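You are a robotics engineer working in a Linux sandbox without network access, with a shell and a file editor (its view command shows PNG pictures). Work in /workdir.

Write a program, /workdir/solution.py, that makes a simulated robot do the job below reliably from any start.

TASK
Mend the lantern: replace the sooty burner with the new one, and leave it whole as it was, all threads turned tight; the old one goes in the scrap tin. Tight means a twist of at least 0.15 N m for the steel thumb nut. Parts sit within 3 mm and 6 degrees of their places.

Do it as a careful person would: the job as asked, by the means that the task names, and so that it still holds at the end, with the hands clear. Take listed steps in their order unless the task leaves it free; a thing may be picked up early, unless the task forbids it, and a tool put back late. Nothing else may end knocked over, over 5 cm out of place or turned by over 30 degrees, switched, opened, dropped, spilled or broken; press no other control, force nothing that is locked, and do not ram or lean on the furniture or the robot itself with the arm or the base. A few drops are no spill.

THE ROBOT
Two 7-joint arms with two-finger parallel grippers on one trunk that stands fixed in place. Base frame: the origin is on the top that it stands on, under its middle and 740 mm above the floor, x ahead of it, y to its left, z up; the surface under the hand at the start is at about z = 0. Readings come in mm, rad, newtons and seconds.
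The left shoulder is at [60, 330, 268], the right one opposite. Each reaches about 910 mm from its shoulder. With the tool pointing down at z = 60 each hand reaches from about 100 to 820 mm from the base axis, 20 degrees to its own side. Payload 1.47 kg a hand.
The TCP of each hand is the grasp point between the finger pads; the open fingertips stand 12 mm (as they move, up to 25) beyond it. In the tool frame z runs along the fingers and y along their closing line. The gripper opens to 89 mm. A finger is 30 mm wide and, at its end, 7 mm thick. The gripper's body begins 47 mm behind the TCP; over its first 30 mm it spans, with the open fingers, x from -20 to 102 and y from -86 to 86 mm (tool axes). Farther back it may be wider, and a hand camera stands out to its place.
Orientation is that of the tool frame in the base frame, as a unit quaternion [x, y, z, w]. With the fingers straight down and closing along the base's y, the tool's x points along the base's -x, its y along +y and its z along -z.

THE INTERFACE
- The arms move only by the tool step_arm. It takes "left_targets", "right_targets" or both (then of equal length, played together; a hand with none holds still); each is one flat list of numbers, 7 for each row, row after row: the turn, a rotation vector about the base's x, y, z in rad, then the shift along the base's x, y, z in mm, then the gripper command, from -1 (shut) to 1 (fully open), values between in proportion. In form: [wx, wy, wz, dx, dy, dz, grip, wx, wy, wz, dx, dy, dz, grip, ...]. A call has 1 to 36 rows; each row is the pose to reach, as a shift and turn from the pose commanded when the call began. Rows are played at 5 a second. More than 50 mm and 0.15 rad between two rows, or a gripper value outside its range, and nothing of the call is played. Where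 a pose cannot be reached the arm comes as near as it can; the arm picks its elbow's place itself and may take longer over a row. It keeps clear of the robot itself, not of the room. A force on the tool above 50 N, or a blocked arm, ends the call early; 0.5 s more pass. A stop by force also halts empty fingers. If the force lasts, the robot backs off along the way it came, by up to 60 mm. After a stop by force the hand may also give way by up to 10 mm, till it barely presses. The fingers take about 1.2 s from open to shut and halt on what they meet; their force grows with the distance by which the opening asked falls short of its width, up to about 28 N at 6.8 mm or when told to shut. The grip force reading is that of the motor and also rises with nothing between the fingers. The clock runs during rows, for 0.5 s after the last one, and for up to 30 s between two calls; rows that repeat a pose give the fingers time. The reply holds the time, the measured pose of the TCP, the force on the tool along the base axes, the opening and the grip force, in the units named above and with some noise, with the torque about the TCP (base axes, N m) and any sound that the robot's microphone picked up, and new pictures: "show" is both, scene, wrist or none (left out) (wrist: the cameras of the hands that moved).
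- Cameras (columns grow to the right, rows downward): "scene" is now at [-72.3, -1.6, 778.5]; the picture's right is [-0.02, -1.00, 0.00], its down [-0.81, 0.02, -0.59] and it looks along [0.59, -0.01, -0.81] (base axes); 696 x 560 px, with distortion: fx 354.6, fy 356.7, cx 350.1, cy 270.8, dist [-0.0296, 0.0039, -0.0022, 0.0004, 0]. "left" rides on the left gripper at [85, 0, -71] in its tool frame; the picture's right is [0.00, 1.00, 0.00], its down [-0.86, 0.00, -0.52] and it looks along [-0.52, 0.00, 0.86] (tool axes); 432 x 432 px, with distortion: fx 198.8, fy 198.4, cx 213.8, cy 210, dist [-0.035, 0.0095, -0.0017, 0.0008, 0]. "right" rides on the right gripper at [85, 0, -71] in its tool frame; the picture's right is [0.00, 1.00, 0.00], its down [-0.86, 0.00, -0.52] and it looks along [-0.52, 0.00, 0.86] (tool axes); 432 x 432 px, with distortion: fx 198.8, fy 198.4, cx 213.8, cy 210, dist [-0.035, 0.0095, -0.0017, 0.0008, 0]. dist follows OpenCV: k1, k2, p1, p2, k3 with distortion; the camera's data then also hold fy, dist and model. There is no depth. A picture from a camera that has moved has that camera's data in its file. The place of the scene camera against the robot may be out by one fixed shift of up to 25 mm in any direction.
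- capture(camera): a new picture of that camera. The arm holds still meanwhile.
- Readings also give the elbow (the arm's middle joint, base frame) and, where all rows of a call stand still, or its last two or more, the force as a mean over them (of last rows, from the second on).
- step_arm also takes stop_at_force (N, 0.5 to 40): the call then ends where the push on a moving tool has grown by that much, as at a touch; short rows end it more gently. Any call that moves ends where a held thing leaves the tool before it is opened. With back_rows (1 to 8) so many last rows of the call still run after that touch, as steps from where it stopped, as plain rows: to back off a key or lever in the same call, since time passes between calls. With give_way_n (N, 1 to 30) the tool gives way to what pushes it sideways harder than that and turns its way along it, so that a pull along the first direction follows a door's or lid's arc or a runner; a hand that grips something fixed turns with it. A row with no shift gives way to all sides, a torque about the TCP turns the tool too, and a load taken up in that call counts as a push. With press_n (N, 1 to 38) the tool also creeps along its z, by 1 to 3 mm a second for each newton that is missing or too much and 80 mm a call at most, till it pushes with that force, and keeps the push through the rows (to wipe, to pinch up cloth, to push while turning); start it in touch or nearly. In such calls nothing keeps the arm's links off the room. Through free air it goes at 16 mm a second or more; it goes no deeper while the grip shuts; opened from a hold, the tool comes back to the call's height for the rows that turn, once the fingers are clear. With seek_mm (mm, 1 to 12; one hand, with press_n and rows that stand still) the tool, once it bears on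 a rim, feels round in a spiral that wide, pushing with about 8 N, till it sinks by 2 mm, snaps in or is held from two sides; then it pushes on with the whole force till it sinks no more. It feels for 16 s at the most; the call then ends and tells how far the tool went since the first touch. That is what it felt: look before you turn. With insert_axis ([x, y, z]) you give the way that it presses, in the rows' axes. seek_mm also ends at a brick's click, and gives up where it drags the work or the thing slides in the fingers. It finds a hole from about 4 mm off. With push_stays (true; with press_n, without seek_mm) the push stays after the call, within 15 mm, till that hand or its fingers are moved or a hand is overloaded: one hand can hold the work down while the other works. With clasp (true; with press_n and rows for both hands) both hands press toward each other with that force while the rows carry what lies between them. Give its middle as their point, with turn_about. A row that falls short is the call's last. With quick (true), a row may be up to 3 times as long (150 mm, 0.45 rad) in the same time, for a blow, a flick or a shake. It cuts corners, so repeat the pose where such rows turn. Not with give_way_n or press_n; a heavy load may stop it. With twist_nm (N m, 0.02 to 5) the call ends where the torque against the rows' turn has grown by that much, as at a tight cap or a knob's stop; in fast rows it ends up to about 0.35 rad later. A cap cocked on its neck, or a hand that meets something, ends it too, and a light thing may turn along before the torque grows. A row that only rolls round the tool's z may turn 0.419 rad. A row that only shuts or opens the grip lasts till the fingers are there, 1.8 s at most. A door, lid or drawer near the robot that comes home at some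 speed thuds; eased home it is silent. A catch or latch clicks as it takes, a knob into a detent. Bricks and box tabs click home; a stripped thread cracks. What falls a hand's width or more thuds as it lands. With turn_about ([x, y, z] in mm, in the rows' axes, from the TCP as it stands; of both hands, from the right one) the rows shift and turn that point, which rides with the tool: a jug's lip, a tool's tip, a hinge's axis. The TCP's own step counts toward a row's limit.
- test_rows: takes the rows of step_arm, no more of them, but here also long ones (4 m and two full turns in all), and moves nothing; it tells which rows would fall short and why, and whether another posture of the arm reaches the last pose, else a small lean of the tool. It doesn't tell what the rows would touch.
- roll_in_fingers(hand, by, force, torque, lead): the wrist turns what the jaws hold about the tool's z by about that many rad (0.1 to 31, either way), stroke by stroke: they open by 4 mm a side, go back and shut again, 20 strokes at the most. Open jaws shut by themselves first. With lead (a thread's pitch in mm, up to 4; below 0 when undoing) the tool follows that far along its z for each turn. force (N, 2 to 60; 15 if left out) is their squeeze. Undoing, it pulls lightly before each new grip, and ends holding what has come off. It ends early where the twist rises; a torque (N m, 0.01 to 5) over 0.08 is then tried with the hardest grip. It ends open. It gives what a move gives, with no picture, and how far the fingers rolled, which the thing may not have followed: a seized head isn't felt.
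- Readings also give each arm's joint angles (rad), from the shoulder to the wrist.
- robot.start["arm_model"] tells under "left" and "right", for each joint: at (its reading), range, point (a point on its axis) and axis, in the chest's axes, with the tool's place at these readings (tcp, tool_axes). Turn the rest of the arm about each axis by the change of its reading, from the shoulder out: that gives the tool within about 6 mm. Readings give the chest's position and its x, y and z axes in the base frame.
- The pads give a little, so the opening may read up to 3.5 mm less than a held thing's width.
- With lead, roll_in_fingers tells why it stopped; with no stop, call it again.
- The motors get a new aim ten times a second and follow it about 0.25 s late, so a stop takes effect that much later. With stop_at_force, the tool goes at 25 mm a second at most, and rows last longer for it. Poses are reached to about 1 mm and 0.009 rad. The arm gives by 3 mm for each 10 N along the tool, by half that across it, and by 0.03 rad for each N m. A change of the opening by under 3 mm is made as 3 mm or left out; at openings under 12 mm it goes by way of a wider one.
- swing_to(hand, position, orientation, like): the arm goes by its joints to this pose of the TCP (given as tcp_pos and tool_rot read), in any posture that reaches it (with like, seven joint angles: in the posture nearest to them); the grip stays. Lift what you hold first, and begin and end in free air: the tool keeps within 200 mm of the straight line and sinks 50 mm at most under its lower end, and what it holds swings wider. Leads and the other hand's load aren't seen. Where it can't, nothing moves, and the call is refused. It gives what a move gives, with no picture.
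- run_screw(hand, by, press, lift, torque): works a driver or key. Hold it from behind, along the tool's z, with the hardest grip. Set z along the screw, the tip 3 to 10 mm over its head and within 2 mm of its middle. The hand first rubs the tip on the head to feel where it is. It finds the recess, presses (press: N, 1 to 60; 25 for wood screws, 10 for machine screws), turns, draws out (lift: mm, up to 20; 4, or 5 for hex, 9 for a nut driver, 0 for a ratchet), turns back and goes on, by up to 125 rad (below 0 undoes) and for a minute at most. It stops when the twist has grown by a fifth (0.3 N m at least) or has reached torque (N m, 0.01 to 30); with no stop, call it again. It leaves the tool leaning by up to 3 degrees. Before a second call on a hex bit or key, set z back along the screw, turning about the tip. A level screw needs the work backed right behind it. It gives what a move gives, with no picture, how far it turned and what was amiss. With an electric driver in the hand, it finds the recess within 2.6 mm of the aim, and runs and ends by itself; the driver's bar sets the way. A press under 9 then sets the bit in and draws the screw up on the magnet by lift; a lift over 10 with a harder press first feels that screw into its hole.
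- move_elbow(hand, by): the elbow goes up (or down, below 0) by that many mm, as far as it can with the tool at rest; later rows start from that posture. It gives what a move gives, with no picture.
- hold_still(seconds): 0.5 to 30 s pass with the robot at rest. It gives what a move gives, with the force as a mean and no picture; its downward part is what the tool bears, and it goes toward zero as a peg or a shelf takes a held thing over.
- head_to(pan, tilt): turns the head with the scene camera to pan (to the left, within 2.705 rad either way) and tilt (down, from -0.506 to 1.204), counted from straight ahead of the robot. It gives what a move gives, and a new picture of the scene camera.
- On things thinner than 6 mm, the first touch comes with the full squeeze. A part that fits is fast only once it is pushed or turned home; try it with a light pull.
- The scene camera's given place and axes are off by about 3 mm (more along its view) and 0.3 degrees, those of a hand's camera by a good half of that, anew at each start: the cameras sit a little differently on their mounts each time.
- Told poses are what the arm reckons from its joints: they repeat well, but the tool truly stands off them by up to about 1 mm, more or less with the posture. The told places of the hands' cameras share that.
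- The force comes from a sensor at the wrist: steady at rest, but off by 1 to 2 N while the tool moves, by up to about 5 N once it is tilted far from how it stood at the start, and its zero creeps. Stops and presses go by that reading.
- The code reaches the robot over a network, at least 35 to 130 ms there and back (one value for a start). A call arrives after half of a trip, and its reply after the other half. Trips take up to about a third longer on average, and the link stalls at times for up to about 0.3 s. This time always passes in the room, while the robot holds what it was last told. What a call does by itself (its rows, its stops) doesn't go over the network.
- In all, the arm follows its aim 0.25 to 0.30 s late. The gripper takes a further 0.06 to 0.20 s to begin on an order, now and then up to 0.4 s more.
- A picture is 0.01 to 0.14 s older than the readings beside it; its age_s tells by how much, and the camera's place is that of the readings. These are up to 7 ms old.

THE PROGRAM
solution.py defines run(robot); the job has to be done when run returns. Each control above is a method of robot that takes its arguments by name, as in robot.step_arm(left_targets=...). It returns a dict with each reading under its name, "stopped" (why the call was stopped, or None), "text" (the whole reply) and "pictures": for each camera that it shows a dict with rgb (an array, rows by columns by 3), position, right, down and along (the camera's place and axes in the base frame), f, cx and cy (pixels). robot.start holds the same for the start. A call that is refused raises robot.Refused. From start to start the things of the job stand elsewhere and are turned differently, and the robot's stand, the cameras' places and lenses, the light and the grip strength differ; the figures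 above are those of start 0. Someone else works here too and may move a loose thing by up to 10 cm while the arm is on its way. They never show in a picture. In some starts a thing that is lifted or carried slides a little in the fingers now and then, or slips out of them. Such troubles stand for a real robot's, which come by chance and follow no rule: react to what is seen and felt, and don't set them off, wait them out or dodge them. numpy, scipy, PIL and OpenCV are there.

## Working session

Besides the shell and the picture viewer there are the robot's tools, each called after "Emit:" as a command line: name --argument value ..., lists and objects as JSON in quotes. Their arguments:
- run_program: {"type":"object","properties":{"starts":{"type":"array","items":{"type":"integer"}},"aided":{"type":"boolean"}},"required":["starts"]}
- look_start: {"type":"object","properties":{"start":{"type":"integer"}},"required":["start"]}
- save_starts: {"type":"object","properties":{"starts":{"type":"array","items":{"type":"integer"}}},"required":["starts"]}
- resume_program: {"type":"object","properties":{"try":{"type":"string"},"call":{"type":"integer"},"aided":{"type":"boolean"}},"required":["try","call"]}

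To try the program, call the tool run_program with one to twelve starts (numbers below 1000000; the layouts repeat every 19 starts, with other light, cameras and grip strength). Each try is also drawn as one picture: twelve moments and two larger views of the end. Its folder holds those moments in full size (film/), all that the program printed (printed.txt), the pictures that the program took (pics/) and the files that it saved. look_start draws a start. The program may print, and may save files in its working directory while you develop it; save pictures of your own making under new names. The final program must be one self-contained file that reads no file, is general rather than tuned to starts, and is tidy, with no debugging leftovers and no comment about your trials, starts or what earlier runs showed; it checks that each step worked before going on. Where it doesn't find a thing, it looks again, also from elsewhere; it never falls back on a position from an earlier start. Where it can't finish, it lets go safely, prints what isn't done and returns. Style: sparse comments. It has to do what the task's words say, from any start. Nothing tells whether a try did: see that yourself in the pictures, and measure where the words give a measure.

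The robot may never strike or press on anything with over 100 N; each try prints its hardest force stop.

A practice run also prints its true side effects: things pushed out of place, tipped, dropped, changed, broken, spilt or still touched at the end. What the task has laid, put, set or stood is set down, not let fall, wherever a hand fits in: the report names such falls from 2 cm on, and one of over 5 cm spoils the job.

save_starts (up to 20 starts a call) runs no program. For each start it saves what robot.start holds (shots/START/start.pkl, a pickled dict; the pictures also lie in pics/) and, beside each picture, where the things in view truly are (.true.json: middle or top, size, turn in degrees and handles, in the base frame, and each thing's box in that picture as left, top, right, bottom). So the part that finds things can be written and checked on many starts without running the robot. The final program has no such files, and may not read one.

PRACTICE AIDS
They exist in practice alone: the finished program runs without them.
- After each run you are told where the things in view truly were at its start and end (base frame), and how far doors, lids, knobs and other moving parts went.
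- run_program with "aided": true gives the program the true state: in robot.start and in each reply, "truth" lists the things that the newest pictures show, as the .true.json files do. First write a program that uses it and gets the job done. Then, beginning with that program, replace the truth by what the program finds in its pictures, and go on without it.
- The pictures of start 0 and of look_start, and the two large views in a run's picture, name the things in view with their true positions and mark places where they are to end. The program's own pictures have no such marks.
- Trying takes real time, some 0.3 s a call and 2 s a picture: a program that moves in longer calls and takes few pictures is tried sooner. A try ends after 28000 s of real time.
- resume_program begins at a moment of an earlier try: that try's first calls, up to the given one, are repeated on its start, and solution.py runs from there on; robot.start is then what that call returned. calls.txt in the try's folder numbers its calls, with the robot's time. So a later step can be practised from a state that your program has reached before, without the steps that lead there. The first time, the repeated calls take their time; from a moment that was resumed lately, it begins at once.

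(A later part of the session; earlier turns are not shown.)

```bash
cd /workdir && cat src/30_room.py src/40_things.py src/50_hands.py src/55_eyes.py
```

```text
# ---------------------------------------------------------------- the table seen from above

CELL = 5.0
GRID = np.stack(np.meshgrid(np.arange(-600, 1150, CELL), np.arange(-1100, 1100, CELL), indexing="ij"), -1)


def on_grid(layer, points):
    cells = np.clip((np.asarray(points)[..., :2] - GRID[0, 0]) / CELL, 0, np.array(GRID.shape[:2]) - 1)
    return sample(layer, cells[..., ::-1])


class Plan:
    """Views laid onto a level plane, with their tones counted from those of the wood near a point."""

    def __init__(self, views, height=0.0, near=(150, 0)):
        points = np.dstack([GRID, np.full(GRID.shape[:2], height)])
        tones, seen = [], []
        for view in views:
            local = apply(inverse(view.camera), points)
            pixels = view.pixels(local)
            tones.append(sample(np.log(cv2.GaussianBlur(view.rgb, (0, 0), 0.8) + 8) @ TONES, pixels))
            seen.append((sample(view.clear, pixels) > 0.99) & (local[..., 2] > 0.5 * norm(local))
                        & (norm(local) < 2.2 * view.camera[2, 3]))
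        self.tones, self.seen = np.array(tones), np.array(seen)
        for mount in {view.mount for view in views}:
            own = [view.mount is mount for view in views]
            wood = self.tones[own][self.seen[own] & (norm(GRID - near) < 300)]
            self.tones[own] -= np.median(wood, 0) if len(wood) else 0
            self.seen[own] &= len(wood) > 800

    def share(self, colour):
        """For each cell, the share of the views seeing it in which it has that colour."""
        light, warm, green = np.moveaxis(self.tones, -1, 0)
        has = {"wood": (warm > -0.16) & (light > -1.1),
               "blue": (warm < -0.7) & (light < 0.25),
               "brass": green > 0.2,
               "grey": (warm < -0.22) & (warm > -0.8) & (light > -1.0),
               "glass": (warm < -0.11) & (warm > -0.5) & (light > -0.5),
               "soot": (light < -0.7) & (warm < 0) & (warm > -0.7)}[colour]
        return self.mean(has)

    def mean(self, layers):
        return ((layers * self.seen).sum(0) / np.maximum(self.seen.sum(0), 1)).astype(np.float32)

    def patches(self, colour, radius, where):
        """The likeliest middles of a patch of that colour and size with wood around it."""
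        offsets = np.arange(-radius - 35, radius + 36, CELL)
        distance = np.hypot(*np.meshgrid(offsets, offsets))
        known = self.seen.any(0).astype(np.float32)

        def around(layer, kernel):
            kernel = (kernel / kernel.sum()).astype(np.float32)
            return cv2.filter2D(layer, -1, kernel) / np.maximum(cv2.filter2D(known, -1, kernel), 0.6)

        inside = self.share(colour)
        score = around(inside, distance < radius) * where
        score *= around(self.share("wood") * (1 - inside), abs(distance - radius - 22) < 12) ** 2
        peaks = (score == maximum_filter(score, int(2 * radius / CELL))) & (score > 0.04)
        order = np.argsort(-score[peaks])[:4]
        return list(zip(GRID[peaks][order], score[peaks][order]))


class Room:
    """The table's edges, which of them may be walls, and what stands on it besides the job's things."""

    CLUTTER_HEIGHT = 280

    def __init__(self, views, robot_balls):
        plan = Plan(views)
        self.edges = self.find_edges(plan)
        # An edge that a shoulder's sweep, the head or an arm overhangs cannot be a wall.
        overhangs = np.vstack([*[(*foot, 0, 125) for foot in FOOT.values()], (-160, 0, 0, 45),
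                               robot_balls - (0, 0, 0, 35)])
        self.walls = self.edges[(self.inside(overhangs, self.edges) > overhangs[:, 3:]).all(0)]
        self.margin = self.inside(GRID, self.edges).min(-1).astype(np.float32)
        warm = plan.mean(plan.tones[..., 1])
        clutter = (warm < -0.22) & (plan.share("wood") < 0.3) & (self.margin > 25)
        labels = cv2.connectedComponents(cv2.medianBlur(clutter.astype(np.uint8), 5))[1]
        cores = cv2.blur((clutter & (warm < -0.33)).astype(np.float32), (11, 11)) > 0.85
        bulky = np.isin(labels, labels[cores]) & (labels > 0)
        self.free = CELL * cv2.distanceTransform((~bulky).astype(np.uint8), cv2.DIST_L2, 5).clip(0, 200)

    @staticmethod
    def inside(points, edges):
        return edges[:, 2] - points[..., :2] @ edges[:, :2].T

    @staticmethod
    def find_edges(plan):
        """Four rows of outward normal and distance: the nearest long lines at which the wood ends."""
        known = cv2.erode(plan.seen.any(0).astype(np.uint8), np.ones((7, 7))) > 0
        light, warm = (cv2.GaussianBlur(plan.mean(plan.tones[..., k]), (0, 0), 1.2) for k in (0, 1))
        known &= cv2.dilate(warm, np.ones((5, 5))) > -0.12
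        points = GRID[known]
        light_slope, warm_slope = (np.stack(np.gradient(layer), -1)[known] for layer in (light, warm))

        def votes(angle, among=slice(None)):
            normal = np.array([np.cos(angle), np.sin(angle)])
            drop = np.clip((0.25 * abs(light_slope @ normal) - warm_slope @ normal - 0.012) / 0.02, 0, 1)
            bins = np.clip((points @ normal / CELL + 0.5).astype(int), 0, 299)[among]
            share = np.bincount(bins, drop[among], 300) / (maximum_filter(np.bincount(bins, minlength=300), 5) + 20)
            share[:int((max(foot @ normal for foot in [*FOOT.values(), np.zeros(2)]) + 30) / CELL)] = 0
            return gaussian_filter1d(share, 0.8)

        angle = max(np.arange(0, 90, 1.0) * DEG, key=lambda a: sum(votes(a + k * np.pi / 2).max() for k in range(4)))
        angles = angle + np.arange(4) * np.pi / 2
        edges = np.c_[np.cos(angles), np.sin(angles), [CELL * votes(a).argmax() for a in angles]]
        for k in (0, 1, 2, 3) * 2:
            share = votes(angles[k], (Room.inside(points, edges[[k - 1, k - 3]]) > 0).all(1))
            peaks = np.flatnonzero((share == maximum_filter(share, 9)) & (share > max(0.7 * share.max(), 0.42)))
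            edges[k, 2] = CELL * peaks[0] if len(peaks) else 1100
        return edges


# ---------------------------------------------------------------- the things of the job

@dataclass(eq=False)
class Thing:
    name: str
    shape: list
    bulk: np.ndarray            # balls that enclose it
    colour: str
    radius: float
    grips: tuple = ()           # tool poses in its own frame
    width: float = 0.0          # between the pads
    opening: float = 0.0        # of the fingers on their way to it
    seat: np.ndarray = None     # its pose on the lantern's base
    depth: float = 0.0          # how far it sinks into its seat
    play: float = 0.0           # how far off it may be and still go in
    yaws: tuple = (0, 90)       # angles in degrees from the line of the posts at which the hand fits there
    round: bool = False
    seated: bool = False
    lost: bool = False          # it has to be looked for near its place
    place: np.ndarray = None

    def balls_at(self, T):
        return np.c_[apply(T, self.bulk[:, :3]), self.bulk[:, 3]]

    def wrapped(self, margin):
        """A screen that covers the thing with a margin."""
        points = self.bulk[:, None, :3] + (self.bulk[:, None, 3:] + margin) * SPHERE[::3]
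        return [Solid(None, points.reshape(-1, 3), hides=False)], self.place


def from_above(height, degrees):
    return tuple(downward(0, 0, height, angle * DEG) for angle in degrees)


def lantern_base():
    bulk = balls(*[((*(38 * c), 16), (*(38 * c), 16), 30) for c in circle(8)],
                 *[((x, 0, 45), (x, 0, 160), 12) for x in (POST, -POST)])
    by_the_cap = [backed(downward(0, 0, 180, yaw * DEG, lean * DEG), 14)
                  for yaw in range(15, 360, 30) for lean in (0, 13, -13, 24, -24)]
    return Thing("lantern", BASE, bulk, "blue", 66, by_the_cap, 51.5, 61)


def nut(name, x):
    return Thing(name, NUT, balls(((0, 0, 8), (0, 0, 8), 14)), "grey", 12, from_above(30, range(0, 360, 45)),
                 22.5, 32, standing(x, 0, 156), depth=5.2, play=0.8, round=True, seated=True)


def hood():
    bulk = balls(((0, 0, 18), (0, 0, 26), 33), ((0, 0, 56), (0, 0, 56), 13), ((-54, 0, 10), (54, 0, 10), 12))
    return Thing("hood", HOOD + HOLES, bulk, "blue", 32, from_above(72, (0, 180)),
                 4, 20, standing(0, 0, 144), depth=16.7, play=1.1, yaws=(0, 10), seated=True)


def globe():
    bulk = balls(((0, 0, 28), (0, 0, 45), 39), ((0, 0, 82), (0, 0, 82), 31))
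    return Thing("globe", GLOBE, bulk, "glass", 38, from_above(106, range(0, 360, 30)),
                 50.2, 64, standing(0, 0, 50), depth=6.7, play=1.8, yaws=(0, 40), round=True, seated=True)


def burner(name, shape, colour, seated):
    bulk = balls(((0, 0, 16), (0, 0, 16), 31), ((0, -36, 12), (0, -36, 12), 9))
    grips = from_above(49, (0, 35, 70, 110, 145, 180, 215, 250, 290, 325))
    return Thing(name, shape, bulk, colour, 29, grips, 27.7, 38, standing(0, 0, 36),
                 depth=9.7, play=0.9, yaws=(26, 44), seated=seated)


def scrap_tin():
    return Thing("scrap tin", TIN, balls(*[((-38, y, 10), (38, y, 10), 31) for y in (-28, 28)]), "grey", 52)


class Table:
    """Where each thing is thought to be."""

    def __init__(self):
        self.lantern, self.hood, self.globe, self.tin = lantern_base(), hood(), globe(), scrap_tin()
        self.nuts = [nut("first thumb nut", POST), nut("second thumb nut", -POST)]
        self.old, self.new = burner("sooty burner", SOOTY, "soot", True), burner("new burner", BURNER, "brass", False)
        self.parts = [*self.nuts, self.hood, self.globe, self.old, self.new]
        self.room = None
        self.home = None        # where the lantern stood when it was first touched

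    @property
    def things(self):
        return [thing for thing in (self.lantern, self.tin, *self.parts) if thing.place is not None]

    @property
    def seated(self):
        return [part for part in self.parts if part.seated]

    @property
    def assembly(self):
        return [self.lantern, *self.seated]

    def set_lantern(self, place):
        before, self.lantern.place = self.lantern.place, place
        for part in self.seated:
            part.place = place @ (part.seat if before is None else inverse(before) @ part.place)


# ---------------------------------------------------------------- driving an arm

CAMERA = pose((85.1, 0, -70.3), (-0.426, -0.426, 1.529))
WIDE, SHUT = 89.0, 0.0


class Arm:
    """`aim` is the pose last commanded; `load` is the thing held, and `grip` the tool's pose in its frame."""

    def __init__(self, robot, side):
        self.robot, self.side, self.reply = robot, side, robot.start
        self.mount, self.calibrated = Mount(1.5, 0.003), False
        self.bias = np.zeros(3)
        self.load = self.grip = None
        self.opening = WIDE
        view = View(robot.start["pictures"][side], self.mount)
        self.bias = (view.told @ inverse(CAMERA) - self.tool)[:3, 3]
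        self.aim = self.tool

    def reading(self, name):
        return np.array(self.reply[f"{self.side}_{name}"], float)

    @property
    def joints(self):
        return self.reading("joint angles")

    @property
    def width(self):
        return float(self.reading("gripper_width"))

    @property
    def strain(self):
        """The upward force on the tool, and the twist about the upright."""
        return np.array([self.reading("contact_force")[2], self.reading("torque")[2]])

    @property
    def tool(self):
        return pose(self.reading("tcp_pos") + self.bias, Rotation.from_quat(self.reading("tool_rot")).as_rotvec())

    @property
    def load_balls(self):
        return self.load.balls_at(inverse(self.grip)) if self.load else NO_BALLS

    @property
    def balls(self):
        return body(self.side, self.joints, self.load_balls)[0]

    def call(self, control, aim, **arguments):
        try:
            self.reply = control(**arguments)
        except self.robot.Refused as refusal:
            raise Trouble(str(refusal)) from refusal
        stopped = self.reply["stopped"] or ""
        self.aim = self.tool if stopped else aim
        if self.load:
            self.load.place = self.tool @ inverse(self.grip)
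            if self.width < 0.4 * self.load.width or "left the tool" in stopped:
                thing, self.load = self.load, None
                thing.lost = True
                raise Trouble(f"the {thing.name} slipped out of the fingers")
        return stopped

    def play(self, steps, **stop):
        """Go through (pose, opening) rows. Returns False where the asked stop ended them."""
        for first in range(0, len(steps), 36):
            rows = [float(value) for T, opening in steps[first:first + 36]
                    for value in (*turn_between(self.aim, T), *(T - self.aim)[:3, 3], 2 * opening / WIDE - 1)]
            goal, self.opening = steps[first:first + 36][-1]
            stopped = self.call(self.robot.step_arm, goal, **{f"{self.side}_targets": rows}, **stop)
            if stopped and not stop:
                raise Trouble(stopped)
            if stopped:
                return False
            if gap(self.tool, goal) > 8:
                raise Trouble(f"the {self.side} arm fell short")
        return True

    def line(self, goal, step=20.0, turn=0.12):
        count = int(np.ceil(max(gap(self.aim, goal) / step, norm(turn_between(self.aim, goal)) / turn, 1)))
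        return [between(self.aim, goal, (k + 1) / count) for k in range(count)]

    def glide(self, goal, step=20.0, turn=0.12, rest=0, **stop):
        return self.play([(T, self.opening) for T in self.line(goal, step, turn) + [goal] * rest], **stop)

    def ease(self, goal, step=5.0):
        """Move slowly where nothing ought to be touched."""
        if not self.glide(goal, step, stop_at_force=4):
            raise Trouble(f"the {self.side} hand met something")

    def set_opening(self, opening):
        if opening != self.opening:
            self.play([(self.aim, opening)])

    def swing(self, joints):
        goal = tool_at(self.side, joints)
        stopped = self.call(self.robot.swing_to, goal, hand=self.side, like=joints.tolist(),
                            position=goal[:3, 3].tolist(),
                            orientation=Rotation.from_matrix(goal[:3, :3]).as_quat().tolist())
        if stopped:
            raise Trouble(stopped)

    def rest(self):
        self.call(self.robot.hold_still, self.aim, seconds=0.8)
        return self.strain


# ---------------------------------------------------------------- looking

class Eyes:
    PANS = (2.2, 1.1, 0.0, -1.1, -2.2)
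    GOOD_FIT = {"glass": 0.35}

    def __init__(self, robot, arms, table):
        self.robot, self.arms, self.table = robot, arms, table
        self.head, self.head_shift = Mount(5, 0.005), np.zeros(3)

    def head_views(self, pans=PANS):
        views = [View(self.robot.head_to(pan=pan, tilt=0.95)["pictures"]["scene"], self.head) for pan in pans]
        for view in views:
            view.told[:3, 3] += self.head_shift
            view.blank(np.vstack([TRUNK[:-3], *[arm.balls for arm in self.arms.values()]]))
        return views

    def hand_view(self, arm, reply=None):
        view = View((reply or self.robot.capture(camera=arm.side))["pictures"][arm.side], arm.mount)
        view.screens = [(fingers(arm.width), view.told @ inverse(CAMERA))]
        view.blank(np.vstack([TRUNK, arm.balls[:sum(BALL_LINK < 6)], self.arms[OTHER[arm.side]].balls]))
        return view

    def start_view(self, arm):
        """The first picture of a hand's camera, whose mount is fitted to the fingers in it."""
        bare = View(self.robot.start["pictures"][arm.side], arm.mount)
        if refine(OPEN_FINGERS, bare.told @ inverse(CAMERA), [bare], [0] * 6, (7, 5, 3, 2, 1.5, 1.5), True)[1] < 0.6:
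            arm.mount = Mount(1.5, 0.003)
        return self.hand_view(arm, self.robot.start)

    def calibrate_hand(self, arm, views):
        """Fit the turn of a hand's camera to views of the lantern from several sides."""
        lantern = self.table.lantern
        shape, views = self.shape_of(lantern, firm=True), self.among(lantern, views)
        self.settle(lantern, refine(shape, lantern.place, views, calibrate=True)[0])
        arm.calibrated = True

    def calibrate_head(self, views):
        """Shift the head's views so that they show the lantern where a hand's camera found it."""
        lantern, rows, misses = self.table.lantern, [0.4 * np.eye(3)], [np.zeros(3)]
        shape = self.shape_of(lantern)
        for view in views:
            outline = Outline(shape, lantern.place, view)
            if outline.weights.sum() > 0.7 * outline.whole + 5:
                ray = (lantern.place - view.camera)[:3, 3]
                rows.append(np.c_[np.eye(2), -ray[:2] / ray[2]])
                misses.append((lantern.place - search(shape, lantern.place, [view], 44, 2)[0])[:2, 3])
        shift = np.linalg.lstsq(np.vstack(rows), np.concatenate(misses), rcond=None)[0]
        self.head_shift += shift
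        for view in views:
            view.told[:3, 3] += shift

    def shape_of(self, thing, firm=False):
        """The lantern comes with its parts. These have play, so in its firm shape they only hide it."""
        if thing is not self.table.lantern:
            return thing.shape
        bare = not (self.table.old.seated or self.table.new.seated)
        return BASE + COLLAR * bare + [solid.looking(None) if firm or part.shape is GLOBE else solid
                                       for part in self.table.seated
                                       for solid in placed(part.shape, inverse(thing.place) @ part.place)]

    def others(self, thing):
        own = self.table.assembly if thing is self.table.lantern else [thing]
        return [other for other in self.table.things if other not in own and not other.lost]

    def among(self, thing, views):
        screens = [(other.shape, other.place) for other in self.others(thing)]
        return [view.behind(screens) for view in views]

    def is_good(self, thing, quality):
        return quality > self.GOOD_FIT.get(thing.colour, 0.5)

    def settle(self, thing, place):
        thing.lost = False
        if thing is self.table.lantern:
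            self.table.set_lantern(place)
        thing.place = place

    def fit(self, thing, place, views):
        shift, turn = (1, 0.02) if thing.seated else (50, 0.04)
        return refine(self.shape_of(thing, firm=True), place, views, (shift, shift, 0, 0, 0, 0 if thing.round else turn))

    def confirm(self, thing, views):
        """Fit the thing close to where it is thought to be; if it isn't there, it counts as lost."""
        place, views = thing.place, self.among(thing, views)
        if not thing.seated:
            plain = not thing.round and not any(arm.load for arm in self.arms.values())
            place = search(self.shape_of(thing), place, views, 7.5, 1.5, np.arange(-15, 16, 3) * DEG if plain else (0,))[0]
        place, quality = self.fit(thing, place, views)
        if self.is_good(thing, quality):
            self.settle(thing, place)
        elif not thing.seated:
            thing.lost = True
            self.find(thing, views, thing.place[:2, 3])
            raise Trouble(f"the {thing.name} is not where it was")

    def patches(self, thing, views, near, span):
        """Likely points for the thing, by its colour, outside what other things cover."""
        screens = [other.wrapped(5) for other in self.others(thing)]
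        plan = Plan([view.behind(screens) for view in views], np.clip(thing.bulk[:, 2].mean(), 8, 20), near)
        where = norm(GRID - near) < span
        if self.table.room:
            where &= (self.table.room.margin > 0) & (self.table.room.free > 0)
        return [point for point, _ in plan.patches(thing.colour, thing.radius, where)]

    def find(self, thing, views, near):
        """Look for the thing standing anywhere around a point."""
        shape, fits = self.shape_of(thing), []
        points, views = self.patches(thing, views, near, 260), self.among(thing, views)
        for point in points:
            place = search(shape, standing(*point, 0, yaw_of(thing.place)), views, 30, 2)[0]
            if not thing.round:
                place = search(shape, place, views, 9, 3, np.arange(0, 360, 6) * DEG)[0]
                place = search(shape, place, views, 3, 1.5, np.arange(-6, 7, 2) * DEG)[0]
            fits.append(self.fit(thing, place, views))
        place, quality = max(fits, key=lambda fit: fit[1], default=(None, 0))
        if self.is_good(thing, quality):
            self.settle(thing, self.facing(place, views) if thing is self.table.lantern else place)
        return not thing.lost

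    def facing(self, place, views):
        """Of the lantern's two poses half a turn apart, the one with the brass filler cap where it is seen."""
        shape, tally = self.shape_of(self.table.lantern), 0.0
        tops = np.array([(x, side * y, 42.5) for side in (-1, 1) for x in (-3, 3) for y in (42, 48)])
        for view in views:
            pixels = view.project(apply(place, tops))
            shown = sample(view.clear, pixels) * ~hidden(shape, apply(inverse(place), view.camera[:3, 3]), tops)
            tally -= (shown * sample(view.tones, pixels)[:, 1]) @ np.sign(tops[:, 1])
        return place if tally > 0 else spun(place, np.pi)

    def check_grip(self, arm, view):
        """See how the load sits in the fingers, in which it may have slid."""
        thing, pinch = arm.load, arm.tool @ pose((0, 0, 19))
        held = inverse(pinch) @ thing.place
        shape, spin = placed(thing.shape, held), 0 if thing.round else 0.08
        found, quality = refine(shape, pinch, [view], (1.5, 0.5, 0, 0, 0, spin), (5, 4, 3, 2, 1.5))
        slid, slid_quality = refine(shape, pinch, [view], (0.5, 0.5, 4, 0, 0.05, spin), (8, 6, 4, 3, 2, 1.5))
        if (pinch - slid)[2, 3] > 1.5 and slid_quality > quality - 0.02 or slid_quality > quality + 0.1:
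            found, quality = slid, slid_quality
        if self.is_good(thing, quality):
            thing.place = found @ held
            arm.grip = inverse(thing.place) @ arm.tool
```

```bash
cd /workdir && cat src/60_planner.py src/80_job.py
```

```text
# ---------------------------------------------------------------- planning

STROKE = 90 * DEG


@dataclass
class Way:
    """How a hand gets at a thing: it is empty at poses[0], holds it at poses[1], and is clear with it at poses[-1]."""
    side: str
    poses: np.ndarray
    joints: np.ndarray
    cost: float


class Planner:
    def __init__(self, arms, table):
        self.arms, self.table, self.worker = arms, table, None
        self.dead_ends = []         # (side, tool pose) to which no route was found

    def clearance(self, side, joints, load=NO_BALLS, ignore=(), now=False):
        """For rows of joint angles, the room to spare beyond the safety margins.

        The other arm is taken to make way, unless it counts as it stands now.
        """
        own = body(side, joints, load)
        link = np.append(BALL_LINK, np.full(len(load), 8))
        moving = own[:, link > 1]
        centres, radii = moving[..., :3], moving[..., 3]
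        things = [thing.balls_at(thing.place) for thing in self.table.things
                  if thing.place is not None and thing not in ignore]
        other = body(OTHER[side], self.arms[OTHER[side]].joints)[0, now | (BALL_LINK < 2)]
        wall_margin = max(48 - 5 * len(self.dead_ends), 25)
        over = np.maximum(centres[..., 2] - Room.CLUTTER_HEIGHT, 0)
        spare = np.min([apart(moving, other) - 14,
                        apart(moving, TRUNK) - 8,
                        apart(moving, np.vstack([NO_BALLS, *things])) - 5,
                        Room.inside(centres, self.table.room.walls).min(-1, initial=1e3) - radii - wall_margin,
                        np.hypot(on_grid(self.table.room.free, centres), over) - radii - 12,
                        np.where(link[link > 1] < 7, centres[..., 2] - radii - 15, 1e3)], 0)
        hand, root = own[:, link > 4, None], own[:, None, link < 3]
        folded = norm(hand[..., :3] - root[..., :3]) - hand[..., 3] - root[..., 3] - 12
        return np.minimum(spare.min(1), folded.min((1, 2)))

    def follow(self, side, paths, ignore=(), loads=None):
        """The best Way along each path of tool poses, or None; `loads` must be clear at the paths' ends."""
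        paths = np.array(paths)
        best = [None] * len(paths)
        for swivel in (0.0, 0.45, -0.45) if len(paths) else ():
            joints, valid = postures(side, paths, swivel)
            joints = joints.reshape(len(paths), -1, 7)
            usable = np.flatnonzero(valid.reshape(len(paths), -1).all(1) & (np.ptp(joints, axis=1).max(1) < 2.6))
            if not len(usable):
                continue
            spares = self.clearance(side, joints[usable].reshape(-1, 7), ignore=ignore).reshape(len(usable), -1)
            for k, spare in zip(usable, spares.min(1)):
                slack = np.minimum(joints[k] - LOWEST, HIGHEST - joints[k]).min()
                crowding = max(260 - norm(paths[k, -1, :2, 3] - FOOT[OTHER[side]]), 0)
                cost = (max(40 - spare, 0) + 60 * max(0.35 - slack, 0) + 0.3 * crowding
                        + 30 * abs(swivel) + 2 * abs(joints[k, 0, 6]))
                cost += 150 * sum(side == tried and min(gap(T, end) for T in paths[k]) < 40
                                  for tried, end in self.dead_ends)
                if spare < 0 or best[k] and best[k].cost < cost:
                    continue
                if loads is None or self.clearance(side, joints[k, -1], *loads[k])[0] > 0:
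                    best[k] = Way(side, paths[k], joints[k], cost)
        return best

    def ways(self, side, thing, place, seated, grips):
        """For each grip that has one, the best Way to take the thing from that place or put it there."""
        base, paths, owners = self.table.lantern.place, [], []
        for k, grip in enumerate(grips):
            tool = place @ grip
            height, angle = tool[2, 3] - base[2, 3], wrap(2 * (yaw_of(tool) - yaw_of(base))) / 2
            if not seated:
                lift = 68 - thing.balls_at(place)[:, 2].min() + thing.bulk[:, 2].min()
                options = [[backed(tool, 48), tool, raised(tool, lift / 2), raised(tool, lift)]]
            elif thing.shape is NUT:
                high = raised(tool, 256 - height)
                options = [[spun(high, -STROKE / 2), tool, spun(tool, -STROKE), high]]
                options *= int(abs(angle - STROKE / 2) < 0.1)
            elif not thing.yaws[0] * DEG <= abs(angle) + 1e-6 <= thing.yaws[1] * DEG:
                options = []
            elif thing.shape is GLOBE:
                lifted = raised(tool, 46)
                options = [[raised(tool, 56), tool, lifted, out]
                           for out in (pose(95 * base[:3, 1]) @ lifted, pose(-95 * base[:3, 1]) @ lifted,
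                                       raised(tool, 140))]
            else:
                high = raised(tool, grip[2, 3] + 196 - height)
                options = [[high, tool, between(tool, high, 0.5), high]]
            paths += options
            owners += [k] * len(options)
        ignore = [thing, *self.table.assembly] if seated else [thing]
        ignore += [self.table.tin] * int(gap(self.table.tin.place, place) < 50)
        loads = [(thing.balls_at(inverse(grips[k])), set(ignore) - {self.table.lantern}) for k in owners]
        found = {}
        for k, way in zip(owners, self.follow(side, paths, ignore, loads)):
            if way:
                way.cost += 0.4 * (way.poses[-1] - way.poses[1])[2, 3]
                found[k] = way if k not in found or way.cost < found[k].cost else found[k]
        return found

    def effort(self, way):
        return 3 * abs(way.joints[0] - self.arms[way.side].joints).max() + 60 * (way.side != self.worker)

    def transfer(self, thing, start, seated, goals, into_seat):
        """The best (pick, put, goal) for moving a thing from start to one of the goals, earlier ones preferred."""
        picks = {side: self.ways(side, thing, start, seated, thing.grips) for side in HANDS}
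        plans = []
        for rank, goal in enumerate(goals):
            if any(rank > found + 5 and cost < 220 or rank > found + 30 for found, cost, _ in plans):
                break
            for side, options in picks.items():
                takes = list(options.values())
                puts = self.ways(side, thing, goal, into_seat, [thing.grips[k] for k in options])
                for k, put in puts.items():
                    swing = abs(put.joints[-1] - takes[k].joints[-1]).max()
                    plans.append((rank, takes[k].cost + put.cost + self.effort(takes[k]) + 4 * swing + 3 * rank,
                                  (takes[k], put, goal)))
        return min(plans, key=lambda plan: plan[1])[2] if plans else None

    def stopover(self, thing, spots, goals, into_seat):
        """The best of the spots at which to change the grip or the hand on the way to one of the goals."""
        options = []
        for spot in spots:
            first = len(options) < 8 and self.transfer(thing, thing.place, thing.seated, [spot], False)
            second = first and self.transfer(thing, spot, False, goals, into_seat)
            if second:
                options.append((sum(way.cost for way in first[:2] + second[:2]), spot))
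        if not options:
            raise Trouble(f"neither hand can move the {thing.name}")
        return min(options, key=lambda option: option[0])[1]

    def spots(self, thing, near, sides=HANDS):
        """Free points on the table for a thing, the handiest first."""
        points = GRID[::7, ::7].reshape(-1, 2)
        size = (norm(thing.bulk[:, :2]) + thing.bulk[:, 3]).max()
        edge = on_grid(self.table.room.margin, points) - size
        spare = np.minimum(on_grid(self.table.room.free, points), norm(points) - 110)
        for foot in FOOT.values():
            spare = np.minimum(spare, norm(points - foot) - 110)
        for other in self.table.things:
            if other is not thing and not other.seated:
                bulk = other.balls_at(other.place)
                spare = np.minimum(spare, (cdist(points, bulk[:, :2]) - bulk[:, 3]).min(1))
        strain = np.array([np.maximum(abs(norm(points - FOOT[side]) - 460) - 160, 0) for side in sides]).min(0)
        cost = (norm(points - near[:2]) + 4 * np.maximum(85 + size - spare, 0) + 2 * np.maximum(170 - edge, 0)
                + 3 * strain)
        free = (spare > size + 25) & (edge > 50) & (strain < 90)
        return points[free][np.argsort(cost[free])]

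    def route(self, side, goal):
        """Postures to pass on the way to the goal, or None."""
        arm = self.arms[side]
        start, others = arm.joints, (arm.load_balls, [arm.load], True)
        ends = np.array([start, goal])
        needed = min(self.clearance(side, ends, *others).min() - 2, 8)
        floor = min(np.subtract(*body(side, ends, arm.load_balls)[:, sum(BALL_LINK < 7):, 2:].T).min() - 12, 45)

        def clear(a, b):
            line = np.linspace(a, b, 3 + int((abs(b - a) * (25, 25, 15, 20, 10, 10, 5)).max()))
            hand = body(side, line, arm.load_balls)[:, sum(BALL_LINK < 7):]
            return (hand[..., 2] - hand[..., 3]).min() > floor and self.clearance(side, line, *others).min() > needed

        if clear(start, goal):
            return [goal]
        tools = [tool_at(side, joints) for joints in np.linspace(start, goal, 5)]
        low, nodes = max(tools[0][2, 3], tools[-1][2, 3]), [start, goal]
        for tool, joints in product(tools, ends):
            out = tool[:2, 3] - FOOT[side]
            lattice = [downward(*(FOOT[side] + out * reach / norm(out)), height, np.arctan2(out[1], out[0]))
                       for reach in (norm(out), 190, 240, 400, 560) for height in (low, low + 50, low + 130, 400, 480)]
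            options, valid = postures(side, lattice, joints[2])
            options[:, 6] = joints[6]
            nodes += list(options[valid & (self.clearance(side, options, *others) > needed)])
        scaled = np.array(nodes) * (1, 1.5, 0.5, 1.5, 0.3, 0.3, 0.3)
        lengths = cdist(scaled, scaled) + 0.15
        for end, k in product((0, 1), range(len(nodes))):
            lengths[end, k] = lengths[k, end] = lengths[end, k] * clear(nodes[end], nodes[k])
        for _ in range(600):
            onward, chain = dijkstra(lengths, indices=1, return_predecessors=True)[1], [0]
            while onward[chain[-1]] >= 0:
                chain.append(onward[chain[-1]])
            blocked = [(a, b) for a, b in zip(chain[1:], chain[2:-1]) if not clear(nodes[a], nodes[b])]
            if len(chain) == 1:
                break
            if not blocked:
                return [nodes[k] for k in chain[1:]]
            lengths[blocked[0]] = lengths[blocked[0][::-1]] = 0
        return None

    def rests(self, side, busy):
        """Postures in which the arm is clear of the room and of the busy balls, the best first."""
        joints, valid = postures(side, [downward(*(FOOT[side] + reach * out), 390, np.arctan2(out[1], out[0]))
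                                        for reach in (240, 320, 440) for out in circle(24)])
        room = apart(body(side, joints)[:, BALL_LINK > 1], busy).min(1)
        spare = self.clearance(side, joints, now=True)
        change = abs(joints - self.arms[side].joints).max(1)
        score = (np.minimum(room, 150) + 3 * np.minimum(room, 40) + 3 * np.minimum(spare, 25)
                 - 30 * (joints[:, 0] + 0.4) ** 2 - 40 * (change > 0.1))
        usable = valid & (spare > 0) & (room > 10)
        return joints[usable][np.argsort(-score[usable])]

    def viewpoints(self, point, height):
        """Ways to poses from which a hand's camera sees the point, the handiest first."""
        tools = [[downward(*(point[:2] - back * out), height, np.arctan2(out[1], out[0]))]
                 for back in (30, 100) for out in circle(12)]
        ways = [way for side in HANDS for way in self.follow(side, tools) if way]
        return sorted(ways, key=lambda way: way.cost + self.effort(way))

    def awkwardness(self, place):
        """How hard it is for the better arm to get at all parts of a lantern that stands there, and that arm."""
        here, costs = self.table.lantern.place, []
        self.table.set_lantern(place)
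        for side in HANDS:
            worst = 0.0
            for part in self.table.seated:
                if worst < np.inf:
                    ways = self.ways(side, part, part.place, True, part.grips).values()
                    worst = max(worst, min([way.cost - 0.4 * (way.poses[-1] - way.poses[1])[2, 3] for way in ways],
                                           default=np.inf))
            costs.append((worst, side))
        self.table.set_lantern(here)
        return min(costs)

    def haul(self, goal):
        """The best Way to carry the whole lantern in a straight line to the goal, or None."""
        start, whole = self.table.lantern.place, self.table.assembly
        line = np.linspace(start[:2, 3], goal[:2, 3], 12)
        fixed = np.min([on_grid(self.table.room.free, line), norm(line) - 60, norm(line - (45, 0)) - 30,
                        norm(line - (-80, 0)) - 30, *[norm(line - foot) - 65 for foot in FOOT.values()]], 0)
        low = np.vstack([thing.balls_at(thing.place) for thing in self.table.things if thing not in whole])
        loose = (cdist(line, low[:, :2]) - low[:, 3]).min(1)
        if fixed.min() < min(fixed[[0, -1]].min() - 2, 85) or loose[-1] < 72:
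            return None
        lift = 14 if loose.min() > min(loose[[0, -1]].min() - 2, 82) else 58
        paths = [[backed(start @ grip, 62), start @ grip,
                  *[raised(between(start, goal, share), lift) @ grip for share in (0, 0.5, 1)],
                  goal @ grip, backed(goal @ grip, 62)] for grip in self.table.lantern.grips]
        ways = [way for side in HANDS for way in self.follow(side, paths, whole) if way]
        for way in ways:
            way.cost += lift + 0.6 * (np.pi - tilt_of(way.poses[1])) / DEG
        return min(ways, key=lambda way: way.cost + self.effort(way), default=None)

    def workplace(self):
        """Where the lantern is best worked on, if not where it stands."""
        here = self.table.lantern.place
        best, best_cost = None, self.awkwardness(here)[0]
        if best_cost < 42:
            return None
        found = 0
        for point in self.spots(self.table.lantern, here[:3, 3])[:60]:
            goal = standing(*point, here[2, 3], yaw_of(here))
            cost = self.awkwardness(goal)[0]
            way = cost < best_cost and self.haul(goal)
            if way:
                found += 1
                cost += 0.3 * way.cost + 0.03 * gap(here, goal)
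                best, best_cost = (goal, cost) if cost < best_cost else (best, best_cost)
            if found > 7:
                break
        return best


# ---------------------------------------------------------------- the job

class Job:
    ATTEMPTS = 6

    def __init__(self, robot):
        self.table = Table()
        self.handler = Handler(robot, self.table)
        self.arms, self.eyes, self.planner = self.handler.arms, self.handler.eyes, self.handler.planner
        self.start_balls = np.vstack([arm.balls for arm in self.arms.values()])
        self.start_views = [self.eyes.start_view(arm) for arm in self.arms.values()]
        self.head_views = []

    def steps(self):
        table = self.table
        return [("find the lantern, the new burner and the scrap tin", self.survey),
                ("bring the lantern within easy reach", self.bring_near),
                *[(f"take off the {part.name}", partial(self.take_off, part))
                  for part in (*table.nuts, table.hood, table.globe)],
                ("put the sooty burner in the scrap tin", self.scrap),
                *[(f"fit the {part.name}", partial(self.fit, part))
                  for part in (table.new, table.globe, table.hood, *table.nuts)],
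                ("stand the lantern where it stood", self.put_back),
                ("move the hands clear", self.handler.clear_the_view)]

    def map_table(self):
        """Place the things that are still unknown by their colours, and map the room around them."""
        table, views = self.table, self.head_views + self.start_views
        table.room = None
        for thing in (table.lantern, table.new, table.tin):
            if thing.place is None or thing.lost:
                for point in self.eyes.patches(thing, views, (150, 0), 800)[:1]:
                    self.eyes.settle(thing, standing(*point))
                    thing.lost = True
        screens = [thing.wrapped(25) for thing in table.things]
        table.room = Room([view.behind(screens) for view in views], self.start_balls)

    def survey(self):
        table = self.table
        if not self.head_views:
            self.head_views += self.eyes.head_views()
            self.map_table()
        self.handler.clear_the_view()
        self.head_views += self.eyes.head_views((-1.0, 0.0, 1.0))
        self.map_table()
        for thing in (table.lantern, table.new, table.tin):
            if thing.place is None:
                self.eyes.settle(thing, standing(300, 0))
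                thing.lost = True
            if thing.lost:
                self.handler.locate(thing)
        self.eyes.calibrate_head(self.head_views)
        self.map_table()

    def bring_near(self):
        goal = self.planner.workplace()
        if goal is not None:
            self.handler.haul(goal)
        cost, self.planner.worker = self.planner.awkwardness(self.table.lantern.place)
        if cost == np.inf or self.table.lantern.lost:
            raise Trouble("neither hand can work on the lantern where it stands")

    def is_home(self):
        place, home = self.table.lantern.place, self.table.home
        return gap(place, home) < 25 and norm(turn_between(place, home)) < 15 * DEG

    def put_back(self):
        if not self.is_home():
            self.handler.haul(self.table.home)
        if self.table.lantern.lost or not self.is_home():
            raise Trouble("the lantern did not arrive")

    def spots(self, part, sides=HANDS):
        return [standing(*point, 0, yaw_of(part.place) + turn)
                for point in self.planner.spots(part, self.table.lantern.place[:3, 3], sides)[:30]
                for turn in (0, np.pi / 2)]

    def move(self, part, goals, holder=None):
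        """Bring the part to one of the goals, by way of the table where one grip won't do."""
        into_seat = holder is self.table.lantern
        plan = self.planner.transfer(part, part.place, part.seated, goals(), into_seat)
        if not plan:
            spot = self.planner.stopover(part, self.spots(part), goals(), into_seat)
            self.move(part, lambda: [spot])
            return self.move(part, goals, holder)
        pick, put, goal = plan
        if (part.seated or into_seat) and not self.arms[pick.side].calibrated:
            self.handler.calibrate(self.arms[pick.side])
            return self.move(part, goals, holder)
        self.handler.take(part, pick, put.joints)
        return self.handler.put(put, goal, holder)

    def take_off(self, part):
        if part.seated:
            self.move(part, lambda: self.spots(part, [self.planner.worker]))

    def scrap(self):
        old, tin = self.table.old, self.table.tin
        if old.seated or gap(old.place, tin.place) > 25:
            self.move(old, lambda: [tin.place @ standing(0, 0, 4, turn) @ standing(0, 5)
                                    for turn in np.arange(0, 360, 45) * DEG], tin)

    def fit(self, part):
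        lantern = self.table.lantern
        turns = np.arange(0, 360, 45) * DEG if part.shape is NUT else (0,)
        if not part.seated:
            self.move(part, lambda: [spun(lantern.place @ part.seat, turn) for turn in turns], lantern)

    def recover(self):
        """Get the hand clear, find what is lost and set down what is held."""
        self.handler.back_off()
        for thing in self.table.things:
            if thing.lost:
                self.handler.locate(thing)
        for arm in self.arms.values():
            for spot in self.spots(arm.load, [arm.side]) if arm.load else ():
                ways = self.planner.ways(arm.side, arm.load, spot, False, [arm.grip])
                if ways:
                    self.handler.put(ways[0], spot, None)
                    break

    def attempt(self, name, step):
        for count in range(self.ATTEMPTS):
            try:
                if count:
                    self.recover()
                step()
                return True
            except Trouble as trouble:
                print(f"While trying to {name}: {trouble}")
        return False

    def work(self):
        steps = self.steps()
        while steps and self.attempt(*steps[0]):
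            del steps[0]
        if steps:
            self.attempt("let go safely", self.recover)
            print("Not done:", "; ".join(name for name, _ in steps))
        else:
            print("The lantern is mended.")


def run(robot):
    Job(robot).work()
```

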